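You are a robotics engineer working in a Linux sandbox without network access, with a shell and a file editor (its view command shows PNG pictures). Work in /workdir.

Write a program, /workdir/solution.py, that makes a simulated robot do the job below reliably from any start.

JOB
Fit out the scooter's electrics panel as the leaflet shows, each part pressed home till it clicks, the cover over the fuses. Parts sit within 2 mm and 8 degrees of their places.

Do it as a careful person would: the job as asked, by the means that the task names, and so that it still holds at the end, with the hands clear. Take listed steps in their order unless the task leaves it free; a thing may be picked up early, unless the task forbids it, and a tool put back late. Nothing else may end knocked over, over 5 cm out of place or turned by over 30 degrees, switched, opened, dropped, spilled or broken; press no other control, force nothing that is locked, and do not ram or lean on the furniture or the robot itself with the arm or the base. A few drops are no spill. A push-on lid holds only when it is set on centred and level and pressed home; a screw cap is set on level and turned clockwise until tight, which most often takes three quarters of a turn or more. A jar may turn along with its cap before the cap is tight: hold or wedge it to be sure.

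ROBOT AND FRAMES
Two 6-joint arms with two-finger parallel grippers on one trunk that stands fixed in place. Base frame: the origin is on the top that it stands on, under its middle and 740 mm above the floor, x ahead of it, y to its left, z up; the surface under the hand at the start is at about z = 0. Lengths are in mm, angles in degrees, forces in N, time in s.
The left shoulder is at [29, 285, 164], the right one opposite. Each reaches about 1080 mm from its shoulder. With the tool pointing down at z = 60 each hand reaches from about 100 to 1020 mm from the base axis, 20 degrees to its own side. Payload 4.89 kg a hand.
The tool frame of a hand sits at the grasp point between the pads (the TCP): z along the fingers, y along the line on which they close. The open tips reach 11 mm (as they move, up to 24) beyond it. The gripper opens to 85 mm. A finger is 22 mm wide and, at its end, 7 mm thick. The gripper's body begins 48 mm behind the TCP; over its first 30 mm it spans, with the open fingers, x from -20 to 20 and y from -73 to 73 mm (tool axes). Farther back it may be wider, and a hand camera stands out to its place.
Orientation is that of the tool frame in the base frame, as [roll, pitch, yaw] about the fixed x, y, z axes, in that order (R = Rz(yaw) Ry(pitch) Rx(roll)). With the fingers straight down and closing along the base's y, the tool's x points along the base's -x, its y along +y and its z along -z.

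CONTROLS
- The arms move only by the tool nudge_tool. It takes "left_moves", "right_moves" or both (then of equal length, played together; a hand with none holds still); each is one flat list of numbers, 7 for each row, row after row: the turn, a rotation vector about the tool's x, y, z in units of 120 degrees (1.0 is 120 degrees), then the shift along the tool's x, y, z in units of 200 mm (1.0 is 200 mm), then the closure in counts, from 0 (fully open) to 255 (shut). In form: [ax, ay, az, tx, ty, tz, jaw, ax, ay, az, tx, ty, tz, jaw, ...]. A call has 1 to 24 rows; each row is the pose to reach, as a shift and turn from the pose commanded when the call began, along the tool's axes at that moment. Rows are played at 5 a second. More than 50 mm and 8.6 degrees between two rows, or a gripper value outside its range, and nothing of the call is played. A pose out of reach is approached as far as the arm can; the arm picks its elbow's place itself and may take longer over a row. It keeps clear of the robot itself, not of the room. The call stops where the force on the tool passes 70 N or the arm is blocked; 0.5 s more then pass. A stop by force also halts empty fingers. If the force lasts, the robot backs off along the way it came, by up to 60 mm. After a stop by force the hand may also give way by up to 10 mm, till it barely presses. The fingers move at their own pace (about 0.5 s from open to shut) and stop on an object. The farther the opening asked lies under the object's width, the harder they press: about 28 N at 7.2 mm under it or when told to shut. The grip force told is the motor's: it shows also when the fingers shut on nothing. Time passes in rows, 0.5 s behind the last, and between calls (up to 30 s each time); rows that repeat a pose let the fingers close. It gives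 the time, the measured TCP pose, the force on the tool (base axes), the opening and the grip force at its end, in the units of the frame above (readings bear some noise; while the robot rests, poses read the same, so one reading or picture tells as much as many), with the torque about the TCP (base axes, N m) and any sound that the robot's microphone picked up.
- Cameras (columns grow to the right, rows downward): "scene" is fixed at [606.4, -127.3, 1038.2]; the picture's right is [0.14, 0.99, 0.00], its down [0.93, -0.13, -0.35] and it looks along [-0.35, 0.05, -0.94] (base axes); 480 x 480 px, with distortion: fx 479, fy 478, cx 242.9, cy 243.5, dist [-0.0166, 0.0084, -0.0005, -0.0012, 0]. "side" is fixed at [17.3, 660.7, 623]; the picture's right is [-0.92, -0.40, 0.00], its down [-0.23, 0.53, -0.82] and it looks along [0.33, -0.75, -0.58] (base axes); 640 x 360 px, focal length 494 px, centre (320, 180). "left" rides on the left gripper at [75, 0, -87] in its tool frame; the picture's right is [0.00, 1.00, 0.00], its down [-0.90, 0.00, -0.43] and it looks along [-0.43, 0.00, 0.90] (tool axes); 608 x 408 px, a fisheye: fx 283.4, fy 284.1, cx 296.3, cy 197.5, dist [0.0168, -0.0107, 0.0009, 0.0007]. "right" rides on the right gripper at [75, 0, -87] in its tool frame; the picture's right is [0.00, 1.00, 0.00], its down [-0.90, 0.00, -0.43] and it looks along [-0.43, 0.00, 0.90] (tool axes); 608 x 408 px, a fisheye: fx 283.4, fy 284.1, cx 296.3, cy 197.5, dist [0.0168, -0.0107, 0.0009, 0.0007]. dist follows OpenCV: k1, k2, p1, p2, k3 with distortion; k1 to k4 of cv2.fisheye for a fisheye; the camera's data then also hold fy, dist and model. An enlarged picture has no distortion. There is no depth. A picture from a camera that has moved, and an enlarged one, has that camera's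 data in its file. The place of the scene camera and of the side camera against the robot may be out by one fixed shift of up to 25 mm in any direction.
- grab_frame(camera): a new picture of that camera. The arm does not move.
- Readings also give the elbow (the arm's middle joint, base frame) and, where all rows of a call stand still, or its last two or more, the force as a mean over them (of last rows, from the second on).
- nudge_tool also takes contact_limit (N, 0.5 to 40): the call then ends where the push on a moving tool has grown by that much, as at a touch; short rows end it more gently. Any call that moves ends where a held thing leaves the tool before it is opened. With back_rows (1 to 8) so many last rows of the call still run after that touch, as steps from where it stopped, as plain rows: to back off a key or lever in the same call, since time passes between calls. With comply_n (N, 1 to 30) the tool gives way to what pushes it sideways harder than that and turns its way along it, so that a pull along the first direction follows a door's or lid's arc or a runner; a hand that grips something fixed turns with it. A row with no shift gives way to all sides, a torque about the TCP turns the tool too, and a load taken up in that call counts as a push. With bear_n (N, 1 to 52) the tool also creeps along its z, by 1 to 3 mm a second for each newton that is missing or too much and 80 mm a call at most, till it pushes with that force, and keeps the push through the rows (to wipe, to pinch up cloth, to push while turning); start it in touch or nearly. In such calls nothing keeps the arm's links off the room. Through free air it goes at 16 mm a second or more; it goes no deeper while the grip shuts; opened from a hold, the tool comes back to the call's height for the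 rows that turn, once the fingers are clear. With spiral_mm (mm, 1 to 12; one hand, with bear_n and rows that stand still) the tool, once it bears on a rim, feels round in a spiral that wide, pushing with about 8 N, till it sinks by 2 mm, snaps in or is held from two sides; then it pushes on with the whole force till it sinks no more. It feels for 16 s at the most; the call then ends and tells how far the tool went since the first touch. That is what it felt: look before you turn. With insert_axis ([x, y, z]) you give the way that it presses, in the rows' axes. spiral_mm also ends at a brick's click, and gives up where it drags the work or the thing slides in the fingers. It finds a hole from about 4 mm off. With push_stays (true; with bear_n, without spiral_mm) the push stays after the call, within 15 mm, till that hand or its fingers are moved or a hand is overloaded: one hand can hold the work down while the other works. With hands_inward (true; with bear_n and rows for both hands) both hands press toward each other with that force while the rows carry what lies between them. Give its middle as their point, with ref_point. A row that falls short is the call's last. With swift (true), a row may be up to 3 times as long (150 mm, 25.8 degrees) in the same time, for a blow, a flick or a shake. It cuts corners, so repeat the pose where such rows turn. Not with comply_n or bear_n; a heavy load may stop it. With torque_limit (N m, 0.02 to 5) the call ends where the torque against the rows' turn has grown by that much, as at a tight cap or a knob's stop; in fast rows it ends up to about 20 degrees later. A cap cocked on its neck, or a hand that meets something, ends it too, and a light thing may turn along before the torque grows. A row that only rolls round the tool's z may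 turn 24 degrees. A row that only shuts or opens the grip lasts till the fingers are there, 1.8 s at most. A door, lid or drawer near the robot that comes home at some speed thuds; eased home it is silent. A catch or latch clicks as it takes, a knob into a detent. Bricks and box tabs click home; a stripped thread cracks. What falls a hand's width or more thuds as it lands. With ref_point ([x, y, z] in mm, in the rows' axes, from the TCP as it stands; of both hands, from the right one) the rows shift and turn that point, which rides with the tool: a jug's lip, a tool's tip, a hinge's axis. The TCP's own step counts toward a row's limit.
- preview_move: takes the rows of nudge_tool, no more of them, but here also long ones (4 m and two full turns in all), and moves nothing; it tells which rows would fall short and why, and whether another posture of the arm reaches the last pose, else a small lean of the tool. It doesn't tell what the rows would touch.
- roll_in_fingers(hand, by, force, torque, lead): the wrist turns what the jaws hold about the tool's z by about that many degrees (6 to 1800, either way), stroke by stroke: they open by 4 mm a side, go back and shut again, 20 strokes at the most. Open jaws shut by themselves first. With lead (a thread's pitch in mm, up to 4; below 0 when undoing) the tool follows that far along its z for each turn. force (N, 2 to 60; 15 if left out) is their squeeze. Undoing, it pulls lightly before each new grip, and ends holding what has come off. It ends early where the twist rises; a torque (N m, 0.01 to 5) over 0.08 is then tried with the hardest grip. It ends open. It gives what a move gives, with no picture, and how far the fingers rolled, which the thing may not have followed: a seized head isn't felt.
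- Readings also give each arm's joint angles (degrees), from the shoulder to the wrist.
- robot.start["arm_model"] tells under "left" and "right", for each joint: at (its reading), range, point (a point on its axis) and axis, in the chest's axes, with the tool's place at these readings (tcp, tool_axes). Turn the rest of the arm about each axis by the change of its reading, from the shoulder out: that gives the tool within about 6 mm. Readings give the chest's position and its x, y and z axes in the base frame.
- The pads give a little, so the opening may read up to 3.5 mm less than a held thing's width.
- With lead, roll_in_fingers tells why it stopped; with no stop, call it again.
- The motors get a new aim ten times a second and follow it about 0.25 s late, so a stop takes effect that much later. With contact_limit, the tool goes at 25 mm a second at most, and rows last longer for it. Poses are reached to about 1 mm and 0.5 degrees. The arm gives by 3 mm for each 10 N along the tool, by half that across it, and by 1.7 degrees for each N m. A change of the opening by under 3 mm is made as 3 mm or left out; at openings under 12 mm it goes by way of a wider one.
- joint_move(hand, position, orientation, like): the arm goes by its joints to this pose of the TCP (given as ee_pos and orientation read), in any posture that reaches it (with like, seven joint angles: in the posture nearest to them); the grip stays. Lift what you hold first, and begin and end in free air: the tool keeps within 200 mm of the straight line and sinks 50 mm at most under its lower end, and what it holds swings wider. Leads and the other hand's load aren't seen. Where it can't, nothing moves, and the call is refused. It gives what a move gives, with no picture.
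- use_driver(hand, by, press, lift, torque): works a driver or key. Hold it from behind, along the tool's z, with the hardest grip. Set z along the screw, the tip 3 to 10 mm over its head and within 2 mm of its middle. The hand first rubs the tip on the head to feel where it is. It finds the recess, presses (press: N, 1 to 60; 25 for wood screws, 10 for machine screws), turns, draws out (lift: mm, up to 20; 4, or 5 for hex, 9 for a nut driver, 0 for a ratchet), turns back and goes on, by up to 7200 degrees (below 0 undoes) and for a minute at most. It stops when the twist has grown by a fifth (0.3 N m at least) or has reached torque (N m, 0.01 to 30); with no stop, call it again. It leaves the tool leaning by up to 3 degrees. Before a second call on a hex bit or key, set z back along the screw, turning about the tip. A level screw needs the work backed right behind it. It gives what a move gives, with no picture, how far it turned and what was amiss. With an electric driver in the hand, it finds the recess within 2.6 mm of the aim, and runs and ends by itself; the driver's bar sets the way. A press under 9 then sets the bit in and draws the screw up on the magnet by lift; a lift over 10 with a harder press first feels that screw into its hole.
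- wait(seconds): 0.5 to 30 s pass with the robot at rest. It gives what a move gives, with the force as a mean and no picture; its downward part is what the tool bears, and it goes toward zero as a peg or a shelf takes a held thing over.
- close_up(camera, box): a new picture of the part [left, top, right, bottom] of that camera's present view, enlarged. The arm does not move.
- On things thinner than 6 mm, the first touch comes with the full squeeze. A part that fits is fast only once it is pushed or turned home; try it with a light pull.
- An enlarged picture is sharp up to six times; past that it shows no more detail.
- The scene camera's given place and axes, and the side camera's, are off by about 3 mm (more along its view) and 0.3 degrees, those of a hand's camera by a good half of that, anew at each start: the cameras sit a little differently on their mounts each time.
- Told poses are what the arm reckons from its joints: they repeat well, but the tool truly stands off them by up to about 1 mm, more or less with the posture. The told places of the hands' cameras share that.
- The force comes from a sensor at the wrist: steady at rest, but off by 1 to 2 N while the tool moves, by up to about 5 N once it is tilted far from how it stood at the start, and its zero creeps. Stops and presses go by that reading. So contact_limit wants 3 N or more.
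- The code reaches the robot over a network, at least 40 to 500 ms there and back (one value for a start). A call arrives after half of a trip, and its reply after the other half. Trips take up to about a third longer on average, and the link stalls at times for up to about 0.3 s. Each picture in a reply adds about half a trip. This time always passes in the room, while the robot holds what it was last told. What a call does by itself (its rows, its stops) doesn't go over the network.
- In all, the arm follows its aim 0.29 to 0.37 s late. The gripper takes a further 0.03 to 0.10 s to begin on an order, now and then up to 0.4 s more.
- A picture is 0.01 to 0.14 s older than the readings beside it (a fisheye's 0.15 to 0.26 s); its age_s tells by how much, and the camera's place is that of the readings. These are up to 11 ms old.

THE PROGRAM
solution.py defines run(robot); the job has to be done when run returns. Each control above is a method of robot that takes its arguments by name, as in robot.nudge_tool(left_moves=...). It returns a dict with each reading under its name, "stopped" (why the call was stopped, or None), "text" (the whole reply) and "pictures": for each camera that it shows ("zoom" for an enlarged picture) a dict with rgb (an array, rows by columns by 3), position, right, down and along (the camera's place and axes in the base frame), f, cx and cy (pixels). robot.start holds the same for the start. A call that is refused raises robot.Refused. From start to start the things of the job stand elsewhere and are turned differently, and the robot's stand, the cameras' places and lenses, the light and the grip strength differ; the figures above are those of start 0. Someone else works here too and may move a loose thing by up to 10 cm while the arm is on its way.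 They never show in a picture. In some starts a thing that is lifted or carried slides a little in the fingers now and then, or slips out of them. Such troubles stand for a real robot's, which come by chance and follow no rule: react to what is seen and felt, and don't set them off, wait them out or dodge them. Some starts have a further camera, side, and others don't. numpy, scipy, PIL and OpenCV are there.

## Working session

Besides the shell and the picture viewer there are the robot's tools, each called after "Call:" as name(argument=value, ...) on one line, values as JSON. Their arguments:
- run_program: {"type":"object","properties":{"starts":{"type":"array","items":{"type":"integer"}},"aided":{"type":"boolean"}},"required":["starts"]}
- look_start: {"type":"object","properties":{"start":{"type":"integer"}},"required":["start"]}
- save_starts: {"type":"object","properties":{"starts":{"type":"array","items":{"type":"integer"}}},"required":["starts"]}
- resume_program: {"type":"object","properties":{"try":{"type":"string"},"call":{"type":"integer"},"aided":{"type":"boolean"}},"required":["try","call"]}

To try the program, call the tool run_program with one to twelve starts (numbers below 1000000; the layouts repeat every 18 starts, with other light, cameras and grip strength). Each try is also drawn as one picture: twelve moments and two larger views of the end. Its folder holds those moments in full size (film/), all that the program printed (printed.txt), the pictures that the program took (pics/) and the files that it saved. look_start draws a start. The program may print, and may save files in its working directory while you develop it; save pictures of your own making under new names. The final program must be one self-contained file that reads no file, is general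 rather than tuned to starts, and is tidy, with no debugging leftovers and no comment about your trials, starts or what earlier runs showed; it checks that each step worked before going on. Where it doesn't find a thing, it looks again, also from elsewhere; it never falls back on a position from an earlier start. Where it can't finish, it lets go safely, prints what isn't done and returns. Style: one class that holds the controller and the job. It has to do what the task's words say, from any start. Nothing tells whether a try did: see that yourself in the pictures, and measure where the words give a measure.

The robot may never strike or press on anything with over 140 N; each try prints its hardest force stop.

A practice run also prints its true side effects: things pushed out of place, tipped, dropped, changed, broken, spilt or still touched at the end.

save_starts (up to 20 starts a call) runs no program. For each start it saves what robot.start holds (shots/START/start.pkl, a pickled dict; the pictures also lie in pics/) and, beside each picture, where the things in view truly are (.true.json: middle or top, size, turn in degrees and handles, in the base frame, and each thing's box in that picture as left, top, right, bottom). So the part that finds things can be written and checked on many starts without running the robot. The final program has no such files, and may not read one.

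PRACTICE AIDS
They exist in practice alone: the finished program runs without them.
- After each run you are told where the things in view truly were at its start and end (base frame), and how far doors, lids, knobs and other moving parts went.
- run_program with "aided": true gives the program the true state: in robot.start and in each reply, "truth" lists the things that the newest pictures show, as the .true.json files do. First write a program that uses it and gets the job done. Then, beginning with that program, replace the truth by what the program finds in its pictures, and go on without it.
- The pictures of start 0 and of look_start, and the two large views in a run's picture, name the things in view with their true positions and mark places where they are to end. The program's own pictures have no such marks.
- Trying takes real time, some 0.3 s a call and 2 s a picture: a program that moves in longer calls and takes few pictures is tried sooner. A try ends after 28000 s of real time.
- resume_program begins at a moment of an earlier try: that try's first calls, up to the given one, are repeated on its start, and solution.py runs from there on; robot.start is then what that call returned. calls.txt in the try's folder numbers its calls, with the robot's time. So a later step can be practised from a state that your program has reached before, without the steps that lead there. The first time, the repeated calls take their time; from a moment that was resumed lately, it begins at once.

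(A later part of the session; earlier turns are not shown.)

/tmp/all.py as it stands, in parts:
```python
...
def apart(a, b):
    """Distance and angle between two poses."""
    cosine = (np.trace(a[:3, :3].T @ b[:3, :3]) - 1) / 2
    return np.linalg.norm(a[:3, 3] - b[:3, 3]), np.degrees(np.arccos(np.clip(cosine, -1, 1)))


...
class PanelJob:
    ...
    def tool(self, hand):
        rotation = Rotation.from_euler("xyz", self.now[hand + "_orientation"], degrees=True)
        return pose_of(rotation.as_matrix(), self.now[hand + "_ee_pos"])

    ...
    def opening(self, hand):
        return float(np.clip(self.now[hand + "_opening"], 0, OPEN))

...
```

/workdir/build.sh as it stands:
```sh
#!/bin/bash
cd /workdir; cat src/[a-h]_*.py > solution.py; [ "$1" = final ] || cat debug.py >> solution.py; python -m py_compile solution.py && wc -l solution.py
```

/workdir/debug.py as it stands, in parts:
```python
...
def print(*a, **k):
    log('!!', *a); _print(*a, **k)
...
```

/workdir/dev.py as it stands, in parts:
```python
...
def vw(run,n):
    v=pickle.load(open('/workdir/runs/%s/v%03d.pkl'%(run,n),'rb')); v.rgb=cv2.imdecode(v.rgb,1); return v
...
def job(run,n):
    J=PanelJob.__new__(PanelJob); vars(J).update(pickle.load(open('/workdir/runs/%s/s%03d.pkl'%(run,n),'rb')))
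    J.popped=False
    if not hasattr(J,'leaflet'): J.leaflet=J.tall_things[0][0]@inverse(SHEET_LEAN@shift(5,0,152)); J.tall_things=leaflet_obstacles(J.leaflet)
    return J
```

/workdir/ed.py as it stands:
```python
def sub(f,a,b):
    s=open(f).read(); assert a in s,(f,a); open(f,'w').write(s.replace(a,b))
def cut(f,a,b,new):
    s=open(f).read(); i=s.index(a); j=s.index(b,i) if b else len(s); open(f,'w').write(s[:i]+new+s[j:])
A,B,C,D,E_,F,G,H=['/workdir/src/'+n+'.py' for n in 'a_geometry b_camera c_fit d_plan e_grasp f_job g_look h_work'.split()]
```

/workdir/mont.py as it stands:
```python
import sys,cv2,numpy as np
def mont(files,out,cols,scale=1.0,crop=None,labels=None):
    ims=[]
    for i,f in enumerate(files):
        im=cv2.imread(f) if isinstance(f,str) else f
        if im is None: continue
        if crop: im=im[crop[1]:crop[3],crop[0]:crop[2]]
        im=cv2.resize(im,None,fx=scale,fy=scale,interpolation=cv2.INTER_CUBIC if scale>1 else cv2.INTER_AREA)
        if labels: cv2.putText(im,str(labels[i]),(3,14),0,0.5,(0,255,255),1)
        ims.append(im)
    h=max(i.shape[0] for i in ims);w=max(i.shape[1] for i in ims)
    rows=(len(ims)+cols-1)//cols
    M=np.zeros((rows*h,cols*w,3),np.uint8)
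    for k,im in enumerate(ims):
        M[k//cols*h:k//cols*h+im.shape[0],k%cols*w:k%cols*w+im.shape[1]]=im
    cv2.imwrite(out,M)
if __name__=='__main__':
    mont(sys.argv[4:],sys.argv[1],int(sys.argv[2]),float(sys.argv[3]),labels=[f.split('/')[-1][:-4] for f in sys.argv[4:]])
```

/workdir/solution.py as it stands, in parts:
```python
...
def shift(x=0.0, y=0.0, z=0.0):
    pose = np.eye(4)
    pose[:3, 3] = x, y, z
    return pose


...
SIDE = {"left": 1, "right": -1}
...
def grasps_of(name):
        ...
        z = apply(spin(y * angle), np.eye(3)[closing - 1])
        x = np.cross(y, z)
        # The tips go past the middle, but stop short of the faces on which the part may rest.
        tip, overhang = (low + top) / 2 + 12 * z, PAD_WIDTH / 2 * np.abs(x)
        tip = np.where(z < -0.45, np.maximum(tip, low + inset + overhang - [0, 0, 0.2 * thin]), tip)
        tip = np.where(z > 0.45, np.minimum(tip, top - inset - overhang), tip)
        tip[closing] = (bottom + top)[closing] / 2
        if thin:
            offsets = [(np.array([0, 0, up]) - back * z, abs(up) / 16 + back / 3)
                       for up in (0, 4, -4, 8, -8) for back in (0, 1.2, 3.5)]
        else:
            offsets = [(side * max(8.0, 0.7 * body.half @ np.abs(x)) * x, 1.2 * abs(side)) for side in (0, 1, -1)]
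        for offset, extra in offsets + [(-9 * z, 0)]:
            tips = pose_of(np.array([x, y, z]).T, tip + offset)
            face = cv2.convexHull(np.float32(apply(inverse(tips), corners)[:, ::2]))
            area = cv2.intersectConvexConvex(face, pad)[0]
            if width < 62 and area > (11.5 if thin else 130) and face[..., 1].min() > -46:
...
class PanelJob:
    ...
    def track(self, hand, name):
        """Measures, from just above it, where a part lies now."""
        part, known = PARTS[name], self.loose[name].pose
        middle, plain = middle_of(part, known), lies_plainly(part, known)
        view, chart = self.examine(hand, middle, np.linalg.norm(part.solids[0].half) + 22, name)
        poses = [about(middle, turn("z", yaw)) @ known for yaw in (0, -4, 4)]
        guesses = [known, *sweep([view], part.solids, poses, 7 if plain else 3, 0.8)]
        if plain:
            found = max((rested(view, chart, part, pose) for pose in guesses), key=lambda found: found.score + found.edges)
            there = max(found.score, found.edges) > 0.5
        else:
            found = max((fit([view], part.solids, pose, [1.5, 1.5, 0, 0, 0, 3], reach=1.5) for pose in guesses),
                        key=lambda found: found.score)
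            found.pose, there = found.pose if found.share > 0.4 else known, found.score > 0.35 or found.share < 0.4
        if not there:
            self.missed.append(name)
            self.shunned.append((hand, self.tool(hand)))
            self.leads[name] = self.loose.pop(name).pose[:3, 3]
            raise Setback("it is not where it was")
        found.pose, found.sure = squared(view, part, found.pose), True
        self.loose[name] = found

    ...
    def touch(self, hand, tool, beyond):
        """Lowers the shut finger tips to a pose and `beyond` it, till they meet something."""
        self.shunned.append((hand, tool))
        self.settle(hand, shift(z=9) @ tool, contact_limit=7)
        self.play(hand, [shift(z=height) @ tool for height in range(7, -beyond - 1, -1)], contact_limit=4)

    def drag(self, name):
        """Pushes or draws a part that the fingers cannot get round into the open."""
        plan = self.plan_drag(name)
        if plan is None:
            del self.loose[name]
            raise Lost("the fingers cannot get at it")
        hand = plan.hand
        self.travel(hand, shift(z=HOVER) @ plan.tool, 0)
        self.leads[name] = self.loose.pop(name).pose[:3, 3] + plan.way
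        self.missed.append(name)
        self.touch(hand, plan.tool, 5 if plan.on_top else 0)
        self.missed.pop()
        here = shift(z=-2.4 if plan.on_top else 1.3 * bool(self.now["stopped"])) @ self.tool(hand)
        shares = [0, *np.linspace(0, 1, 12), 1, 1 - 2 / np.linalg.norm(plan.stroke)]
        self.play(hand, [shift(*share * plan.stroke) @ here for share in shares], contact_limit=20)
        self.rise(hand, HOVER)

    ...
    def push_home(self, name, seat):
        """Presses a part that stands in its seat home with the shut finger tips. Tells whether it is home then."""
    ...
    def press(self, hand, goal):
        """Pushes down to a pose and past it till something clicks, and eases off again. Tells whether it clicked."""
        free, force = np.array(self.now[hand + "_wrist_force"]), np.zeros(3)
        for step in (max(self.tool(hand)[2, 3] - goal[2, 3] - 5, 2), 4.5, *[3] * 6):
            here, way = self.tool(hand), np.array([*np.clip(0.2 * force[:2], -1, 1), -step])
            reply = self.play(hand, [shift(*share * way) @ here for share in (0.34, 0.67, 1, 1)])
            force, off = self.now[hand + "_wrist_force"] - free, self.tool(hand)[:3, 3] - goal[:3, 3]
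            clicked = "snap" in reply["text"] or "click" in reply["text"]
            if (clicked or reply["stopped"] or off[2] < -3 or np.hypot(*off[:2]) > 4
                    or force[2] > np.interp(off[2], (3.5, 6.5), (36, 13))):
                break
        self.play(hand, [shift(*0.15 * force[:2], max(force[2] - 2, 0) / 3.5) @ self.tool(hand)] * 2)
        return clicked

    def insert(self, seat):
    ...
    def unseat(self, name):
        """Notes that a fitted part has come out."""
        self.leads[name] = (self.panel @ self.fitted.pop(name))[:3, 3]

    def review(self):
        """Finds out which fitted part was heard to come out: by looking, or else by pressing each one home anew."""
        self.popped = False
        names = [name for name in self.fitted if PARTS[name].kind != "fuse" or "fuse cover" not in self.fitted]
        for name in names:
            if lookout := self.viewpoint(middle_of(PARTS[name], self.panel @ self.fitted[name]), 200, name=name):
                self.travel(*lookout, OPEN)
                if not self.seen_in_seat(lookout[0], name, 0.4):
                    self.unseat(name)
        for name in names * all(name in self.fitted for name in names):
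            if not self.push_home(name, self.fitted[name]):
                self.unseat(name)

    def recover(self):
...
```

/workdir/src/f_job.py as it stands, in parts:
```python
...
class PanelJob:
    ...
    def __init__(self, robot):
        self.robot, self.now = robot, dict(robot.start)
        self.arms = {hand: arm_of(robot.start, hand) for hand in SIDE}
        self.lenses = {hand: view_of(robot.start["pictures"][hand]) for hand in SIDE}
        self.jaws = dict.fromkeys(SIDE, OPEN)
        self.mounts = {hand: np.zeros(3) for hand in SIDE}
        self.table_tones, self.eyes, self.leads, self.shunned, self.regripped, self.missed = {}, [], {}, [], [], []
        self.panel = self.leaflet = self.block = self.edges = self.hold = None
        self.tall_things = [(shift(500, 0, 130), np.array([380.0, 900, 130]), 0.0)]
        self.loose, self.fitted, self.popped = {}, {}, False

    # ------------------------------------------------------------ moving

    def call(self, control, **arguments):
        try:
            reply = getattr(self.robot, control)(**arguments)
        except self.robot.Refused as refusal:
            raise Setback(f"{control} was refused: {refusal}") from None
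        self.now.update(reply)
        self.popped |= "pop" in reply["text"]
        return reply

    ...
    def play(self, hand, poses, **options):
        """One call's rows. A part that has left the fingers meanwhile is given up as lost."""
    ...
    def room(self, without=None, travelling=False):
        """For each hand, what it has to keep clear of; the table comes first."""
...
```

```bash
cd /workdir && cat > t48.py <<'E'
from dev import *
for n in (397,421,684):
    J=job('023_start407',n); hand,goal=J.shunned[-1]
    print(n,hand,'goal',goal[:3,3],'tool',J.tool(hand)[:3,3],apart(goal,J.tool(hand)),'y axis',goal[:3,1],J.now[hand+'_wrist_force'],J.opening(hand), J.mounts[hand], 'panel',J.panel[:3,3])
for n in (392,413,676,698,455,485):
    v=vw('023_start407',n); print(n,v.tool[:3,3],v.tool[:3,1],v.opening)
E
OMP_NUM_THREADS=1 python t48.py; sed -n 414,424p runs/023_start407/calls.txt; sed -n 677,686p runs/023_start407/calls.txt; ls runs/023_start407/film | head -20
```

```text
397 left goal [310.57 127.56  50.93] tool [310.4 127.3  89.5] (np.float64(38.56626329217357), np.float64(0.20442938715531006)) y axis [-0.95 -0.3  -0.  ] [-0.5, -0.8, -1.0] 26.4 [ 2.27 -1.46 -0.53] panel [310.45  79.67  -0.  ]
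421 left goal [310.81 128.18  51.1 ] tool [310.9 128.   86.8] (np.float64(35.697004483561244), np.float64(0.33024019332919374)) y axis [0.96 0.29 0.  ] [-1.1, 0.4, -2.0] 26.1 [ 2.27 -1.46 -0.53] panel [310.45  79.67  -0.  ]
684 left goal [239.54  24.49  50.95] tool [239.3  24.3  86.6] (np.float64(35.65022235072179), np.float64(0.5227638311358248)) y axis [-0.54 -0.84 -0.  ] [-0.8, 0.6, -2.6] 32.0 [ 2.27 -1.46 -0.53] panel [310.79  79.66  -0.  ]
392 [310.4 128.2  96.3] [-0.95 -0.3   0.  ] 26.4
413 [311.2 127.2  96.3] [0.96 0.29 0.01] 26.4
676 [240.4  24.6  96.2] [-0.54 -0.84 -0.  ] 32.0
698 [243.1  35.2  94.4] [-0.55 -0.83  0.  ] 26.4
455 [322.7 154.1  94.8] [-0.91  0.41 -0.  ] 26.1
485 [446.7  96.4  70.3] [-0.92  0.4   0.  ] 31.7
414 939.0 s nudge_tool
415 941.7 s nudge_tool
416 943.2 s nudge_tool
417 944.7 s nudge_tool
418 946.2 s nudge_tool
419 948.1 s nudge_tool
420 950.5 s nudge_tool
421 952.0 s nudge_tool
422 953.6 s nudge_tool
423 955.7 s nudge_tool
424 959.2 s nudge_tool
677 1614.1 s nudge_tool
678 1616.8 s nudge_tool
679 1618.3 s nudge_tool
680 1619.8 s nudge_tool
681 1621.3 s nudge_tool
682 1623.2 s nudge_tool
683 1625.5 s nudge_tool
684 1627.0 s nudge_tool
685 1629.3 s nudge_tool
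686 1631.4 s nudge_tool
00_0s.png
01_47s.png
02_104s.png
03_196s.png
04_302s.png
05_468s.png
06_695s.png
07_856s.png
08_1055s.png
09_1375s.png
10_1701s.png
11_1995s.png
```

```bash
cd /workdir && cat src/c_fit.py
```

```text
# ---------------------------------------------------------------- fitting models to pictures


def edges_of(solid):
    """Rows of: a point on an edge's core line, its direction, and the normals of the two faces that meet there."""
    if not hasattr(solid, "edges"):
        core, axes, rows = solid.half - solid.radius, np.eye(3), []
        if solid.round:
            for angle, up in itertools.product(np.arange(0, 360, 9.0), (-axes[2], axes[2])):
                out, along = turn("z", angle)[:3, :2].T
                rows.append((out * core[0] + up * core[2], along, out, up))
        else:
            for k, a, b in itertools.product(range(3), (-1, 1), (-1, 1)):
                first, second = a * axes[k - 1], b * axes[k - 2]
                count = int(3.5 * np.sqrt(core[k])) if core[k] > 0.5 else 0
                for share in (np.arange(count) * 2 + 1 - count) / max(count, 1):
                    rows.append(((first + second + share * axes[k]) * core, axes[k], first, second))
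        solid.edges = np.array(rows)
    return solid.edges


def pad_lines(opening):
    """A solid that is nothing but the sharp edges of the two pads, as the hand's camera sees them."""
    tip, x, rows = tip_reach(opening), PAD_WIDTH / 2 - 0.15, []
    back = tip - PAD_LENGTH + 0.3
    for side in (-1, 1):
        inner, outer = side * opening / 2, side * (opening / 2 + PAD_THICKNESS)
        lines = [((a, y, back), (a, y, tip - 5)) for a, y in ((x, inner), (x, outer), (-x, inner))]
        lines += [((x, inner, z), (x, outer, z)) for z in (back, tip - 3.4)] + [((-6, inner, tip), (6, inner, tip))]
        for start, end in np.array(lines):
            rows += [(point, unit(end - start), (0, 0, -1), (0, 0, 1)) for point in np.linspace(start, end, 12)[1:-1]]
    solid = box((0, 0, 0))
    solid.edges = np.array(rows)
    return solid


def hidden(points, eye, obstacles, margin=0.0):
    """Tells which points have an obstacle, grown by `margin`, between them and the eye."""
    if not obstacles:
        return np.zeros(len(points), bool)
    stack = stacked(obstacles)
    half = (stack.half + stack.radius[:, None] + margin)[:, None]
    start = (points[None] - stack.poses[:, None, :3, 3]) @ stack.poses[:, :3, :3]
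    way = (eye - points) @ stack.poses[:, :3, :3] + 1e-9
    near, far = (-np.sign(way) * half - start) / way, (np.sign(way) * half - start) / way
    return (np.maximum(near.max(axis=2), 0) < np.minimum(far.min(axis=2), 1)).any(axis=0)


def cores(solids):
    """Obstacles that lie just inside the solids."""
    obstacles = []
    for solid in solids:
        half = solid.half - 0.3 * solid.radius - 0.1
        if solid.round:
            obstacles += [(shift(*solid.centre) @ turn("z", angle), half * [0.97, 0.24, 1], 0.0)
                          for angle in np.arange(0, 180, 22.5)]
        elif half.min() > 0 and not solid.hollow:
            obstacles.append((shift(*solid.centre), half, 0.0))
    return obstacles


def outline(view, solids, pose, blinds=()):
    """The visible edges of a thing: points, their pixels, normals in the picture and weights."""
    eye, pieces = apply(inverse(pose), view.pose[:3, 3]), []
    for solid in solids:
        rows = edges_of(solid)
        if solid.round:
            towards = eye - solid.centre
            aside = np.degrees(np.arccos(min(1.0, solid.half[0] / np.hypot(*towards[:2]))))
            core = solid.half - solid.radius
            frames = [turn("z", bearing(towards) + side * aside)[:3, :3] @ np.diag([1, -side, 1]) for side in (-1, 1)]
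            flanks = [(f @ [core[0], 0, z], f[:, 2], f @ [0.7, 0.7, 0], f @ [0.7, -0.7, 0])
                      for f in frames for z in np.linspace(-core[2], core[2], 16)]
            rows = np.concatenate([rows, np.array(flanks)])
        points, along, first, second = rows[:, 0] + solid.centre, rows[:, 1], rows[:, 2], rows[:, 3]
        rays = unit(eye - points)
        facing = np.array([(rays * first).sum(axis=1), (rays * second).sum(axis=1)])
        rim = facing.min(axis=0) <= 0
        across = unit(np.cross(along, rays))
        across *= np.copysign(1, (across * (first + second)).sum(axis=1, keepdims=True))
        points = points + solid.radius * np.where(rim[:, None], across, unit(first + second))
        weights = np.where(rim, 1.0, 0.5 * np.clip(facing.min(axis=0) * 4, 0, 1))
        pieces.append(np.column_stack([points, along, across, weights])[facing.max(axis=0) > 0])
    rows = np.vstack(pieces)
    rows = rows[~hidden(rows[:, :3], eye, cores(solids))]
    points, along, across = apply(pose, rows[:, :3]), rows[:, 3:6] @ pose[:3, :3].T, rows[:, 6:9] @ pose[:3, :3].T
    pixels = project(view, points)
    step = project(view, points + along) - pixels
    normals = unit(step[:, ::-1] * [1, -1])
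    normals *= np.sign(((project(view, points + across) - pixels) * normals).sum(axis=1, keepdims=True))
    keep = in_picture(view, pixels) & ~hidden(points, view.pose[:3, 3], [*view.blinds, *blinds], 1.5)
    return Record(points=points[keep], pixels=pixels[keep], normals=normals[keep], weights=rows[keep, 9],
                  share=keep.mean() if len(keep) else 0.0)


def blurred(image, pixels):
    return cv2.GaussianBlur(image.astype(np.float32), (0, 0), pixels)


def tones_of(rgb):
    """A picture as logarithms of brightness, redness and blueness, in which shadows change only the first."""
    red, green, blue = np.log(rgb).transpose(2, 0, 1)
    return np.dstack([(red + green + blue) / 3, red - green, blue - green])


def tones(view):
    if not hasattr(view, "tones"):
        view.tones = tones_of(blurred(view.rgb, 0.8) + 12)
    return view.tones


def scale_at(view, point):
    """Pixels to the millimetre."""
    return view.focal[0] / np.linalg.norm(np.asarray(point) - view.pose[:3, 3])


def edge_peaks(view, edges, reach):
    """Offsets (pixels) and strengths of the picture's edges within `reach` pixels across each model edge."""
    offsets = np.arange(-int(reach) - 3, int(reach) + 4.0)
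    along = edges.normals[:, ::-1] * [1, -1]
    spots = (edges.pixels[:, None, None] + offsets[:, None, None] * edges.normals[:, None, None]
             + np.array([-2.0, 0, 2])[:, None] * along[:, None, None])
    profile = sample(tones(view), spots).mean(axis=2)
    contrast = np.linalg.norm((profile[:, 3:-1] - profile[:, 1:-3]) * [1, 1.5, 1.5], axis=2)
    # An edge is placed by plain brightness, since logarithms would pull it toward its dark side.
    slope = np.linalg.norm((profile[:, 2:] - profile[:, :-2]) * [1, 1.5, 1.5], axis=2) * np.exp(profile[:, 1:-1, 0])
    before, here, after = slope[:, :-2], slope[:, 1:-1], slope[:, 2:]
    fine = 0.5 * (before - after) / np.minimum(before - 2 * here + after, -1e-6)
    strength = np.where((here > before) & (here >= after), contrast ** 2 / (contrast ** 2 + 0.06 ** 2), 0)
    return offsets[2:-2] + np.clip(fine, -0.5, 0.5), strength


def edge_clues(view, edges, axes, reach):
    """For each edge point: its place, its weight, how it moves in the picture along `axes`, and the picture's edges."""
    slide = [((project(view, edges.points + axis) - edges.pixels) * edges.normals).sum(axis=1) for axis in axes.T]
    return edges.points, edges.weights, np.transpose(slide), *edge_peaks(view, edges, reach)


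def fit(views, solids, pose, spread, axes=DOWN, blinds=(), reach=3.0):
    """Moves a thing till its edges lie on those in the pictures, from up to `reach` off.

    `spread` tells how far it may shift along and turn about `axes`. Gives the pose, a score from 0 to 1 and the share
    of the edges that is in view.
    """
    pivot, axes, spread = apply(pose, solids[0].centre), axes[:3, :3], np.array(spread, float) + 1e-4
    scale, moved = np.mean([scale_at(view, pivot) for view in views]), np.zeros(6)
    finest = max(1.0, 0.25 * scale)
    for width in np.geomspace(max(0.6 * reach * scale, finest), finest, 4):
        outlines = [outline(view, solids, pose, blinds) for view in views]
        clues = [edge_clues(view, edges, axes, 2.5 * width) for view, edges in zip(views, outlines)]
        points, weights, slide, offsets, strength = (np.concatenate(column) for column in zip(*clues))
        if len(points) < 12:
            return Record(pose=pose, score=0.0, share=0.0)
        effect, step = np.hstack([slide, np.radians(np.cross((points - pivot) @ axes, slide))]), np.zeros(6)
        for _ in range(6):
            pull = strength * np.exp(-0.5 * ((offsets - (effect @ step)[:, None]) / width) ** 2)
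            total = pull.sum(axis=1) + 1e-9
            weighted = effect.T * weights * total / (total + 0.3) / (2 * width) ** 2
            step = np.linalg.solve(weighted @ effect + np.diag(spread ** -2.0),
                                   weighted @ ((pull * offsets).sum(axis=1) / total) - moved / spread ** 2)
        moved += step
        pose = shift(*axes @ step[:3]) @ about(pivot, spin(axes @ step[3:])) @ pose
        pivot = pivot + axes @ step[:3]
    return Record(pose=pose, score=np.average(pull.max(axis=1), weights=weights + 1e-9),
                  share=np.mean([edges.share for edges in outlines]))


def edge_field(view, blur):
    """Blurred edge strength by direction: the picture's saturated structure tensor (xx, xy, yy)."""
    slopes = [cv2.Sobel(tones(view), cv2.CV_32F, *order) * np.float32([0.25, 0.37, 0.37]) for order in ((1, 0), (0, 1))]
    field = np.dstack([(slopes[i] * slopes[j]).sum(axis=2) for i, j in ((0, 0), (0, 1), (1, 1))])
    return blurred(field / (field[..., :1] + field[..., 2:] + 0.12 ** 2), blur)


def offsets_within(radius, step, flat=True):
    """A grid of shifts in a level disc, or in a ball."""
    span = np.arange(-(radius // step), radius // step + 1) * step
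    grid = np.array(list(itertools.product(span, span, [0] if flat else span)))
    return grid[np.linalg.norm(grid, axis=1) <= radius]


def resting_places(body, middle, radius, step, supports):
    """Shifts in a ball that leave a body's middle where it may be when the body rests on the supports."""
    shifts = offsets_within(radius, step, flat=False)
    gaps = ball_gaps(np.pad(middle + shifts, ((0, 0), (0, 1))), supports).min(axis=0)
    possible = (gaps > body.half.min() - step - 1) & (gaps < np.linalg.norm(body.half) + step + 6)
    return shifts[possible] if possible.any() else shifts


def sweep(views, solids, poses, radius, step, supports=None):
    """Shifts each pose by up to `radius`, level or over `supports`. Gives the best place of each, the likeliest first."""
    middle = apply(poses[0], solids[0].centre)
    shifts = resting_places(solids[0], middle, radius, step, supports) if supports else offsets_within(radius, step)
    scores, weights = np.zeros((len(poses), len(shifts))), np.zeros((len(poses), 1))
    for view in views:
        field = edge_field(view, max(0.7, 0.55 * step * scale_at(view, middle)))
        slides = project(view, middle + shifts) - project(view, middle)
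        for k, pose in enumerate(poses):
            edges = outline(view, solids, pose)
            x, y = edges.normals.T
            across = np.column_stack([x * x - 0.4 * y * y, 2.8 * x * y, y * y - 0.4 * x * x]) * edges.weights[:, None]
            scores[k] += np.einsum("spk,pk->s", sample(field, edges.pixels + slides[:, None]), across)
            weights[k] += edges.weights.sum()
    scores /= np.maximum(weights, 12)
    return [shift(*shifts[scores[k].argmax()]) @ poses[k] for k in np.argsort(-scores.max(axis=1))]
```

```bash
cd /workdir && cat src/d_plan.py
```

```text
# ---------------------------------------------------------------- charts: pictures laid onto the table's plane

# Per colour: the direction in which it lies from the table's in the plane of redness and blueness, the tolerance of
# that direction, and the least distance.
HUES = {"red": (6, 28, 0.42), "orange": (-50, 22, 0.42), "yellow": (-92, 19, 0.4), "green": (-150, 22, 0.3),
        "teal": (168, 18, 0.3), "blue": (122, 24, 0.42), "purple": (68, 24, 0.36), "brown": (-28, 42, 0.1)}
# Per neutral colour: the range of its brighter patches against the table, and the share of it that doesn't mirror it.
SHADES = {"black": (-9, -0.2, 0.9), "white": (0.15, 9, 0.85), "metal": (0.15, 9, 0.55), "grey": (-9, 9, 0.65)}
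# On the panel and the fuse block a part's colour has to be this much stronger, since they are tinted themselves.
VIVID = 1.25
AROUND = unit(list(itertools.product((-1, 0, 1), repeat=3)))


def footprint(eye, points, height=0.0):
    """Where the rays from the eye through points reach a height."""
    points = np.asarray(points, float)
    return eye + (points - eye) * (eye[2] - height) / np.maximum(eye[2] - points[..., 2:], 10)


def cells_of(chart, points):
    """The (column, row) of the cells that points hide from the chart's camera."""
    return (footprint(chart.eye, points) - chart.points[0, 0])[..., 1::-1] / chart.cell


def shadow(chart, obstacles, margin=0.0):
    """The cells that obstacles, grown by `margin`, hide from the chart's camera."""
    mask = np.zeros(chart.points.shape[:2], np.uint8)
    for pose, half, radius in obstacles:
        core = apply(pose, lattice(Record(half=half, centre=0), 60))
        points = (core[:, None] + AROUND * (radius + margin)).reshape(-1, 3)
        points = points[points[:, 2] < chart.eye[2] - 12]
        points[:, 2] = np.maximum(points[:, 2], 0)
        if len(points):
            cv2.fillConvexPoly(mask, cv2.convexHull(cells_of(chart, points).round().astype(np.int32)), 1)
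    return mask > 0


def chart_of(view, obstacles, middle=(420, 0), half=(420, 800), cell=2.0):
    """Lays a view onto a piece of the table's plane: which cells it shows past the obstacles, and their tones."""
    spans = [np.arange(middle[k] - half[k], middle[k] + half[k], cell) for k in range(2)]
    chart = Record(eye=view.pose[:3, 3], cell=cell, points=np.stack(np.meshgrid(*spans, [0], indexing="ij"), -1)[:, :, 0])
    pixels, rays = project(view, chart.points), unit(chart.points - chart.eye)
    chart.seen = in_picture(view, pixels) & (rays @ view.pose[:3, 2] > 0.5) & ~shadow(chart, [*view.blinds, *obstacles], 3)
    chart.steep = rays[..., 2] < -0.45
    chart.tones = tones_of(sample(blurred(view.rgb, max(0.8, 0.4 * cell * scale_at(view, [*middle[:2], 0]))), pixels) + 4)
    return chart


def table_tone(chart):
    """The tone of the bare table, which is the yellowest of the large surfaces."""
    tones = chart.tones[chart.seen & chart.steep]
    low, high = np.percentile(tones[:, 2], (5, 40))
    return np.median(tones[(tones[:, 2] >= low) & (tones[:, 2] <= high)], axis=0)


def colour_mask(chart, colour, vivid=1.0):
    """The cells of a colour. "table" is the bare table; black, white and all between count as one."""
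    _, red, blue = (chart.tones - chart.table).transpose(2, 0, 1)
    if colour == "table":
        return chart.seen & (np.abs(red - 0.04) < 0.16) & (np.abs(blue) < 0.11)
    if colour in HUES:
        hue, width, least = HUES[colour]
        return chart.seen & (abs(wrapped(bearing([red, blue]) - hue)) < width) & (np.hypot(red, blue) > vivid * least)
    return chart.seen & (np.abs(red) < 0.2) & (blue < 0.36) & (blue - 0.4 * np.maximum(red, 0) > 0.085)


def disc(chart, diameter):
    return cv2.getStructuringElement(cv2.MORPH_ELLIPSE, (int(diameter / chart.cell) | 1,) * 2)


def blobs(chart, mask, thinnest, least):
    """(middle, radius) of each patch that is `thinnest` across and `least` square millimetres large, largest first."""
    patches = cv2.morphologyEx(mask.astype(np.uint8), cv2.MORPH_CLOSE, np.ones((3, 3)))
    patches = cv2.morphologyEx(patches, cv2.MORPH_OPEN, disc(chart, thinnest))
    contours = cv2.findContours(patches, cv2.RETR_EXTERNAL, cv2.CHAIN_APPROX_NONE)[0]
    circles = [cv2.minEnclosingCircle(contour) for contour in sorted(contours, key=cv2.contourArea, reverse=True)
               if (cv2.contourArea(contour) + len(contour) / 2) * chart.cell ** 2 >= least]
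    return [(chart.points[0, 0] + chart.cell * np.array([row, column, 0]), chart.cell * radius)
            for (column, row), radius in circles]


def cover_scores(charts, colour, inside, outside, poses):
    """For each pose, how well the points `inside` have a colour in the charts and those `outside` have not."""
    points = np.vstack([inside, outside])
    signs = np.concatenate([np.full(len(inside), 1 / len(inside)), np.full(len(outside), -1 / len(outside))])
    moved = (points @ poses[:, :3, :3].transpose(0, 2, 1) + poses[:, None, :3, 3]).astype(np.float32)
    scores = np.zeros(len(poses))
    for chart in charts:
        votes = blurred((2 * colour_mask(chart, colour) - 1) * chart.seen, 2.5)
        scores += sample(np.pad(votes[1:-1, 1:-1], 1), cells_of(chart, moved)) @ signs
    return scores


def pose_grid(xs, ys, yaws):
    return np.array([shift(x, y) @ heading for heading in [turn("z", yaw) for yaw in yaws] for x in xs for y in ys])


def faces(charts, colour, frame, size, poses):
    """Yields the likely poses of a thing with a face of one colour, of `size` and in the x-y plane of `frame`."""
    corners = np.array([(x, y, 0) for x in np.linspace(-1, 1, 5) for y in np.linspace(-1, 1, 7)
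                        if max(abs(x), abs(y)) == 1])
    half = np.array([*size, 0]) / 2
    inside, outside = apply(frame, corners * (half - 8)), apply(frame, corners * (half + 14))
    scores, steps = cover_scores(charts, colour, inside, outside, poses), np.arange(-12, 13, 3.0)
    for _ in range(6):
        pose = poses[scores.argmax()]
        near = pose @ pose_grid(steps, steps, range(-8, 9))
        yield near[cover_scores(charts, colour, inside, outside, near).argmax()]
        scores[np.linalg.norm(poses[:, :3, 3] - pose[:3, 3], axis=1) < 45] = -np.inf


def fixture(views, solids, guesses, turns=(0,)):
    """The best fit of a large thing that stands near one of the guesses."""
    found = [fit([view], solids, pose, [8, 8, 0, 0, 0, 4], reach=4) for guess in guesses for view in views
             for pose in sweep([view], solids, [about(guess[:3, 3], turn("z", whole + fine)) @ guess for whole in turns
                                              for fine in range(-6, 7, 3)], 20, 2)[:2]]
    for result in found:
        result.score *= min(1.0, result.share / 0.7)
    return max(found, key=lambda result: result.score, default=Record(pose=None, score=0.0))


def table_edges(charts):
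    """How far the bare table reaches ahead, to the left and to the right."""
    bare = sum(colour_mask(chart, "table").astype(float) for chart in charts)
    seen = sum(chart.seen.astype(float) for chart in charts)
    x, y = charts[0].points[..., 0], charts[0].points[..., 1]
    edges = []
    for along, band in ((x, np.abs(y) < 480), (y, np.abs(x - 370) < 180), (-y, np.abs(x - 370) < 180)):
        steps = np.maximum((along[band] - 400) // 6, 0).astype(int)
        shown, plain = np.bincount(steps, seen[band]), np.bincount(steps, bare[band])
        good, bad = (shown > 40) & (plain > 0.5 * shown), (shown > 40) & (plain < 0.4 * shown)
        end = np.flatnonzero(bad[2:] & bad[1:-1] & bad[:-2]).min(initial=len(bad))
        edges.append(403.0 + 6 * np.flatnonzero(good[:end]).max(initial=0))
    return edges


# ---------------------------------------------------------------- recognising the parts


def middle_of(part, pose):
    return apply(pose, part.solids[0].centre)


def stances(part):
    """The ways in which a part can rest over the origin, with the period of each in yaw and how tall it stands."""
    ways = [(np.eye(4), 360 / part.ways), (turn("x", 180), 360 / part.ways), (turn("x", 90), 360)]
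    found = []
    for tipped, period in ways + [(turn("y", 90), 360)] * (part.ways == 2):
        low, high = bounds(part.solids, tipped)
        x, y, _ = middle_of(part, tipped)
        tallness = (high - low)[2] / (high - low)[:2].min()
        found.append(Record(pose=shift(-x, -y, -low[2]) @ tipped, period=period, tallness=tallness))
    return found


def levelled(part, pose):
    """The frame in which a part is gripped: for a can on its side, the one with its y axis up."""
    if part.solids[0].round and abs(pose[2, 2]) < 0.5:
        return pose @ turn("z", bearing(pose[2]) - 90)
    return pose


def lies_plainly(part, pose):
    """Tells whether a part rests on the table in one of its stances."""
    frame = levelled(part, pose)
    return bounds(hull_of(part), frame)[0][2] < 1 and np.abs(frame[2, :3]).max() > 0.999


def family_of(name):
    """The parts that share a part's colour; black, white and all between count as one."""
    def tint(part):
        return part.solids[0].colour in HUES and part.solids[0].colour
    return [other for other, part in PARTS.items() if tint(part) == tint(PARTS[name])]


def agreement(chart, part, pose):
    """Up to 1: how well the part's colour fills its outline and the bare table surrounds it."""
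    body, plug, whole = (np.uint8(shadow(chart, [(pose @ place, half, 0) for place, half, _ in cores(solids)]))
                         for solids in (part.solids[:1], part.solids[1:2], part.solids))
    eye, bare = apply(inverse(pose), chart.eye), colour_mask(chart, "table")
    if eye[2] > SOCKET_DEPTH:
        plug[body > 0] = 0
    else:
        body[plug > 0] = 0
    inside, plug = ((cv2.erode(mask, disc(chart, 2.5)) > 0) & chart.seen for mask in (body, plug))
    ring = (cv2.dilate(whole, disc(chart, 9)) > cv2.dilate(whole, disc(chart, 3))) & chart.seen & ~chart.known
    if not inside.any():
        return 0.0
    colour, light = part.solids[0].colour, chart.tones[..., 0] - chart.table[0]
    (darkest, lightest, plain), shade = SHADES.get(colour, (-9, 9, 1)), np.percentile(light[inside], 75)
    score = (min(colour_mask(chart, colour)[inside].mean() / plain, 1.0)
             - min(max(darkest - shade, shade - lightest, 0), 0.5) - 1.5 * (ring & ~bare).sum() / (ring.sum() + 30))
    if part.kind == "unit":
        score -= 0.5 * (plug & (light > -1) & (bare | (light > 0))).sum() / (plug.sum() + 15)
    if part.kind == "cover":
        letters = inside & (cv2.morphologyEx(light, cv2.MORPH_TOPHAT, disc(chart, 4.5)) > 0.4)
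        place = inside & shadow(chart, placed(pose, [LETTERING])) & (eye[2] > 2 * LETTERING.centre[2])
        score += (0.3 * ((letters & place).sum() - (letters & ~place).sum()) / (letters.sum() + 20)
                  - 0.3 * max(place.sum() - 15 * (letters & place).sum(), 0) / (place.sum() + 40))
    return score


def squared(view, part, pose):
    """Turns a can about its axis so that it is square with its plug, or with the word on its top, as they show."""
    body = part.solids[0]
    if not body.round:
        return pose
    blinds = [(pose @ place, half, -1.0) for place, half, _ in cores([body])]
    plug = max((fit([view], part.solids[1:], pose @ turn("z", roll), [0.4, 0.4, 0.4, 0, 0, 2.5], pose, blinds, reach=1)
                for roll in range(-45, 45, 5)), key=lambda found: found.score)
    if plug.score > 0.65 and plug.share > 0.25:
        return pose @ turn("z", bearing((inverse(pose) @ plug.pose)[:2, 0]))
    top, span = body.centre + [0, 0, body.half[2]], np.arange(-13, 13, 0.25)
    spots = np.array([(x, y, 0) for x in span for y in span if np.hypot(x, y) < 12.8])
    light = sample(tones(view), project(view, apply(pose, top + spots)))[:, 0]
    ink = spots[light < np.median(light) - max(0.2, 0.5 * (np.median(light) - np.percentile(light, 4)))]
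    if unit(apply(inverse(pose), view.pose[:3, 3]) - top)[2] < 0.45 or len(ink) < 0.03 * len(spots):
        return pose
    angles = np.arange(0, 180, 0.5)
    heights = [np.ptp(np.percentile(ink @ turn("z", angle)[:3, 1], (2, 98))) for angle in angles]
    return pose @ turn("z", wrapped(angles[np.argmin(heights)], 90)) if min(heights) < 0.45 * max(heights) else pose


def lookalikes(part, pose):
    """A pose, and for a part with fins those that are one fin off."""
    finned = len(part.solids) > 3 and abs(pose[2, 1]) < 0.5
    return [pose @ shift(y=FIN_PITCH * fins) for fins in ((0, -1, 1) if finned else (0,))]


def rested(view, chart, part, pose):
    """Fits a resting part; the score also counts the colours."""
    roll = 30 if part.solids[0].round and abs(pose[2, 2]) < 0.5 else 0
    found = [fit([view], part.solids, start, [5, 5, 0, roll, 0, 10], turn("z", bearing(pose[:3, 2])), reach=2)
             for start in lookalikes(part, pose)]
    for result in found:
        result.edges, result.score = result.score, (result.score + agreement(chart, part, result.pose)) / 2
    return max(found, key=lambda result: result.score + result.edges)


def recognise(view, chart, part, point, radius):
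    """The likeliest pose of a part that rests on the table within `radius` of the ray through `point`."""
    found = []
    for stance in stances(part):
        x, y, _ = footprint(chart.eye, point, middle_of(part, stance.pose)[2])
        rolls = (0, 30, 60) if part.solids[0].round and stance.period == 360 else (0,)
        poses = [shift(x, y) @ turn("z", yaw) @ stance.pose @ turn("z", roll) for roll in rolls
                 for yaw in np.arange(0, stance.period, min(9, 200 / part.solids[0].half.max()))]
        for pose in sweep([view], part.solids, poses, radius, max(1.3, radius / 12))[:3 + len(rolls)]:
            found.append(rested(view, chart, part, pose))
            found[-1].score -= 0.03 * max(0, stance.tallness - 1.5) + 0.04 * (pose[2, 2] < -0.5)
    return max(found, key=lambda result: result.score, default=Record(pose=None, score=0.0))


def attitudes(part):
    """Poses that cover all the ways in which a part may lie or lean, with its middle at the origin."""
    ups = [up for up in itertools.product(range(-2, 3), repeat=3)
           if max(map(abs, up)) == 2 and 0 <= bearing(up) < 360 / part.ways - 1]
    leans = [pose_of(Rotation.align_vectors([0, 0, 1], up)[0].as_matrix()) for up in ups]
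    return [turn("z", yaw) @ lean @ shift(*-part.solids[0].centre) for lean in leans for yaw in range(0, 360, 15)]


def stain(view, colour):
    """A view that shows nothing but where a colour is."""
    mask = colour_mask(Record(tones=tones_of(blurred(view.rgb, 1.5) + 4), table=view.table, seen=True), colour, VIVID)
    return Record(**{**vars(view), "tones": blurred(mask, 1)[..., None] * np.float32([1, 0, 0])})


def silhouette(view, obstacles):
    """A picture that is 1 where boxes show in a view and 0 elsewhere."""
    mask = np.zeros(view.rgb.shape[:2], np.uint8)
    for pose, half, _ in obstacles:
        cv2.fillConvexPoly(mask, cv2.convexHull(np.int32(project(view, apply(pose, CORNERS * (half + 0.5))))), 1)
    return mask


def coverage(stains, body, pose):
    """Up to 1: how well the colour fills what is to be seen of a body, and how little of it is left over."""
    points, filled, inside, total = apply(pose, lattice(Record(half=body.half - 1, centre=body.centre), 2)), [], 0, 1e-9
    for view in stains:
        filled += [*sample(view.tones, project(view, points))[~hidden(points, view.pose[:3, 3], view.blinds, 1.5), 0]]
        inside, total = inside + (view.spare * silhouette(view, placed(pose, [body]))).sum(), total + view.spare.sum()
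    return np.sum(filled) / (len(filled) + 1) * inside / total


def settled(part, pose, supports):
    """Lets a part sink or rise onto what bears it. One that is nearly level is taken as level."""
    up = max(levelled(part, pose)[:3, :3].T, key=lambda axis: abs(axis[2]))
    if abs(up[2]) > 0.99:
        pose = about(middle_of(part, pose), spin(np.degrees(np.cross(up * np.sign(up[2]), [0, 0, 1])))) @ pose
    heights, frame = np.arange(-5, 5, 0.25), levelled(part, pose)
    free = [box_gaps(shift(z=height) @ frame, part.solids, supports).min() > -0.2 for height in heights]
    return (shift(z=heights[np.argmax(free)]) @ pose, abs(heights[np.argmax(free)])) if any(free) else (pose, 5.0)


def pinpoint(views, part, point, decoys, supports):
    """The pose of a part that lies in any way near a point, from views that are taken from several sides.

    The things `decoys` have the part's colour too.
    """
    body = part.solids[0]
    size, stains = body.half.max(), [stain(view, body.colour) for view in views if body.colour in HUES]

    def polished(pose, reach):
        result = fit(views, part.solids, pose, [4, 4, 4, 12, 12, 12], reach=reach)
        result.pose, fall = settled(part, result.pose, supports)
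        result.edges = result.score
        result.score = (result.edges + coverage(stains, body, result.pose)) / 2 if stains else result.edges
        result.score -= 0.04 * max(fall - 1.5, 0) + max(0.6 - result.share, 0) * (not stains)
        return result

    if stains:
        spots, votes = point + resting_places(body, point, 36, 2, supports), 0
        for view in stains:
            view.spare = view.tones[..., 0] * (1 - silhouette(view, decoys))
            votes += sample(blurred(view.spare, 0.7 * body.half.mean() * scale_at(view, point)), project(view, spots))
        poses = [shift(*spots[votes.argmax()]) @ attitude for attitude in attitudes(part)]
        poses = [fit(stains, [body], pose, [4, 4, 4, 12, 12, 12], reach=2 + size / 10).pose
                 for pose in sweep(stains, [body], poses, 0.6 * size, size / 6, supports)[:24]]
    else:
        poses = [shift(*point[:2], max(point[2], 25)) @ attitude for attitude in attitudes(part)]
        poses = (sweep(views, part.solids, poses, min(42, 1.8 * size), min(7, 2.3 + size / 6), supports)[:24]
                 + sweep(views, part.solids, poses, 12, 3, supports)[:16])
    found, radius = [polished(pose, 2 + size / 10) for pose in poses], min(12, size / 2)
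    for _ in range(2):
        for result in sorted(found, key=lambda result: -result.score)[:4]:
            poses = [about(middle_of(part, result.pose), spin(7 * way)) @ result.pose for way in AROUND]
            found += [polished(pose, 2 + size / 20)
                      for pose in sweep(views, part.solids, poses, radius, radius / 4.8, supports)[:3]]
    return max(found, key=lambda result: result.score)
```

```bash
cd /workdir && rm -rf src_v4 && cp -r src src_v4 && cat ed.py && cat > e35.py <<'E'
from ed import *
sub(E_, "abs(up) / 16 + back / 3)", "abs(up) / 16 + 0.8 * back)")
sub(H, '''            clicked = "snap" in reply["text"] or "click" in reply["text"]
            if (clicked or reply["stopped"] or off[2] < -3 or np.hypot(*off[:2]) > 4
                    or force[2] > np.interp(off[2], (3.5, 6.5), (36, 13))):
                break
        self.play(hand, [shift(*0.15 * force[:2], max(force[2] - 2, 0) / 3.5) @ self.tool(hand)] * 2)
        return clicked
''', '''            if (self.clicked or reply["stopped"] or off[2] < -3 or np.hypot(*off[:2]) > 4
                    or force[2] > np.interp(off[2], (3.5, 6.5), (36, 13))):
                break
        self.play(hand, [shift(*0.15 * force[:2], max(force[2] - 2, 0) / 3.5) @ self.tool(hand)] * 2)
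        return self.clicked
''')
sub(H, '''        free, force = np.array(self.now[hand + "_wrist_force"]), np.zeros(3)
''', '''        free, force, self.clicked = np.array(self.now[hand + "_wrist_force"]), np.zeros(3), False
''')
sub(F, '''        self.popped |= "pop" in reply["text"]
''', '''        self.clicked |= "snap" in reply["text"] or "click" in reply["text"]
        self.popped |= "pop" in reply["text"]
''')
cut(F, "        self.mounts = {hand: np.zeros(3) for hand in SIDE}\n", "    # ------------------------------------------------------------ moving", '''        self.mounts = {hand: np.zeros(3) for hand in SIDE}
        self.clicked = self.popped = False
        # The room. Till the leaflet is found, all that lies ahead counts as being as tall as it.
        self.panel = self.leaflet = self.block = self.edges = None
        self.tall_things = [(shift(500, 0, 130), np.array([380.0, 900, 130]), 0.0)]
        self.table_tones = {}
        # The parts: those seen lying about, the one in a hand, those in their seats, and hints at those gone astray.
        self.loose, self.hold, self.fitted, self.leads = {}, None, {}, {}
        # What is not to be repeated: places looked from, poses that failed, and parts laid down or missed.
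        self.eyes, self.shunned, self.regripped, self.missed = [], [], [], []

''')
sub(H, '''        self.missed.append(name)
        self.touch(hand, plan.tool, 5 if plan.on_top else 0)
        self.missed.pop()
''', '''        try:
            self.touch(hand, plan.tool, 5 if plan.on_top else 0)
        except Setback:
            self.missed.append(name)
            raise
''')
sub(H, '''        for name in names * all(name in self.fitted for name in names):
            if not self.push_home(name, self.fitted[name]):
                self.unseat(name)
''', '''        if all(name in self.fitted for name in names):
            for name in names:
                if not self.push_home(name, self.fitted[name]):
                    self.unseat(name)
''')
E
python e35.py && sed -n 10,36p src/f_job.py && ./build.sh final && awk 'length>120{print FILENAME":"FNR": "$0}' src/*.py; python -m pyflakes solution.py 2>&1 | head
```

```text
def sub(f,a,b):
    s=open(f).read(); assert a in s,(f,a); open(f,'w').write(s.replace(a,b))
def cut(f,a,b,new):
    s=open(f).read(); i=s.index(a); j=s.index(b,i) if b else len(s); open(f,'w').write(s[:i]+new+s[j:])
A,B,C,D,E_,F,G,H=['/workdir/src/'+n+'.py' for n in 'a_geometry b_camera c_fit d_plan e_grasp f_job g_look h_work'.split()]

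class PanelJob:
    """The controller and the job."""

    def __init__(self, robot):
        self.robot, self.now = robot, dict(robot.start)
        self.arms = {hand: arm_of(robot.start, hand) for hand in SIDE}
        self.lenses = {hand: view_of(robot.start["pictures"][hand]) for hand in SIDE}
        self.jaws = dict.fromkeys(SIDE, OPEN)
        self.mounts = {hand: np.zeros(3) for hand in SIDE}
        self.clicked = self.popped = False
        # The room. Till the leaflet is found, all that lies ahead counts as being as tall as it.
        self.panel = self.leaflet = self.block = self.edges = None
        self.tall_things = [(shift(500, 0, 130), np.array([380.0, 900, 130]), 0.0)]
        self.table_tones = {}
        # The parts: those seen lying about, the one in a hand, those in their seats, and hints at those gone astray.
        self.loose, self.hold, self.fitted, self.leads = {}, None, {}, {}
        # What is not to be repeated: places looked from, poses that failed, and parts laid down or missed.
        self.eyes, self.shunned, self.regripped, self.missed = [], [], [], []

    # ------------------------------------------------------------ moving

    def call(self, control, **arguments):
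        try:
            reply = getattr(self.robot, control)(**arguments)
        except self.robot.Refused as refusal:
            raise Setback(f"{control} was refused: {refusal}") from None
1981 solution.py
src/a_geometry.py:136: BLOCK = [box((44, 160, 4.8), radius=0.5, colour="brown")] + [box((29.8, 15.6, 6.2), 4.8, y=32.1 * k) for k in range(-2, 3)]
src/c_fit.py:193:     """Shifts each pose by up to `radius`, level or over `supports`. Gives the best place of each, the likeliest first."""
src/d_plan.py:43:     chart = Record(eye=view.pose[:3, 3], cell=cell, points=np.stack(np.meshgrid(*spans, [0], indexing="ij"), -1)[:, :, 0])
src/d_plan.py:45:     chart.seen = in_picture(view, pixels) & (rays @ view.pose[:3, 2] > 0.5) & ~shadow(chart, [*view.blinds, *obstacles], 3)
src/d_plan.py:47:     chart.tones = tones_of(sample(blurred(view.rgb, max(0.8, 0.4 * cell * scale_at(view, [*middle[:2], 0]))), pixels) + 4)
src/g_look.py:119:                                      np.clip(radius + 6 - np.sort(PARTS[name].solids[0].half)[1], 9, 36)) for name in names}
src/g_look.py:156:         sights, slants = STRAIGHT_DOWN, np.array([(turn("z", yaw) @ turn("y", 150))[:3, 2] for yaw in range(0, 360, 30)])
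src/g_look.py:244:             found = max((rested(view, chart, part, pose) for pose in guesses), key=lambda found: found.score + found.edges)
python3.13: No module named pyflakes
```

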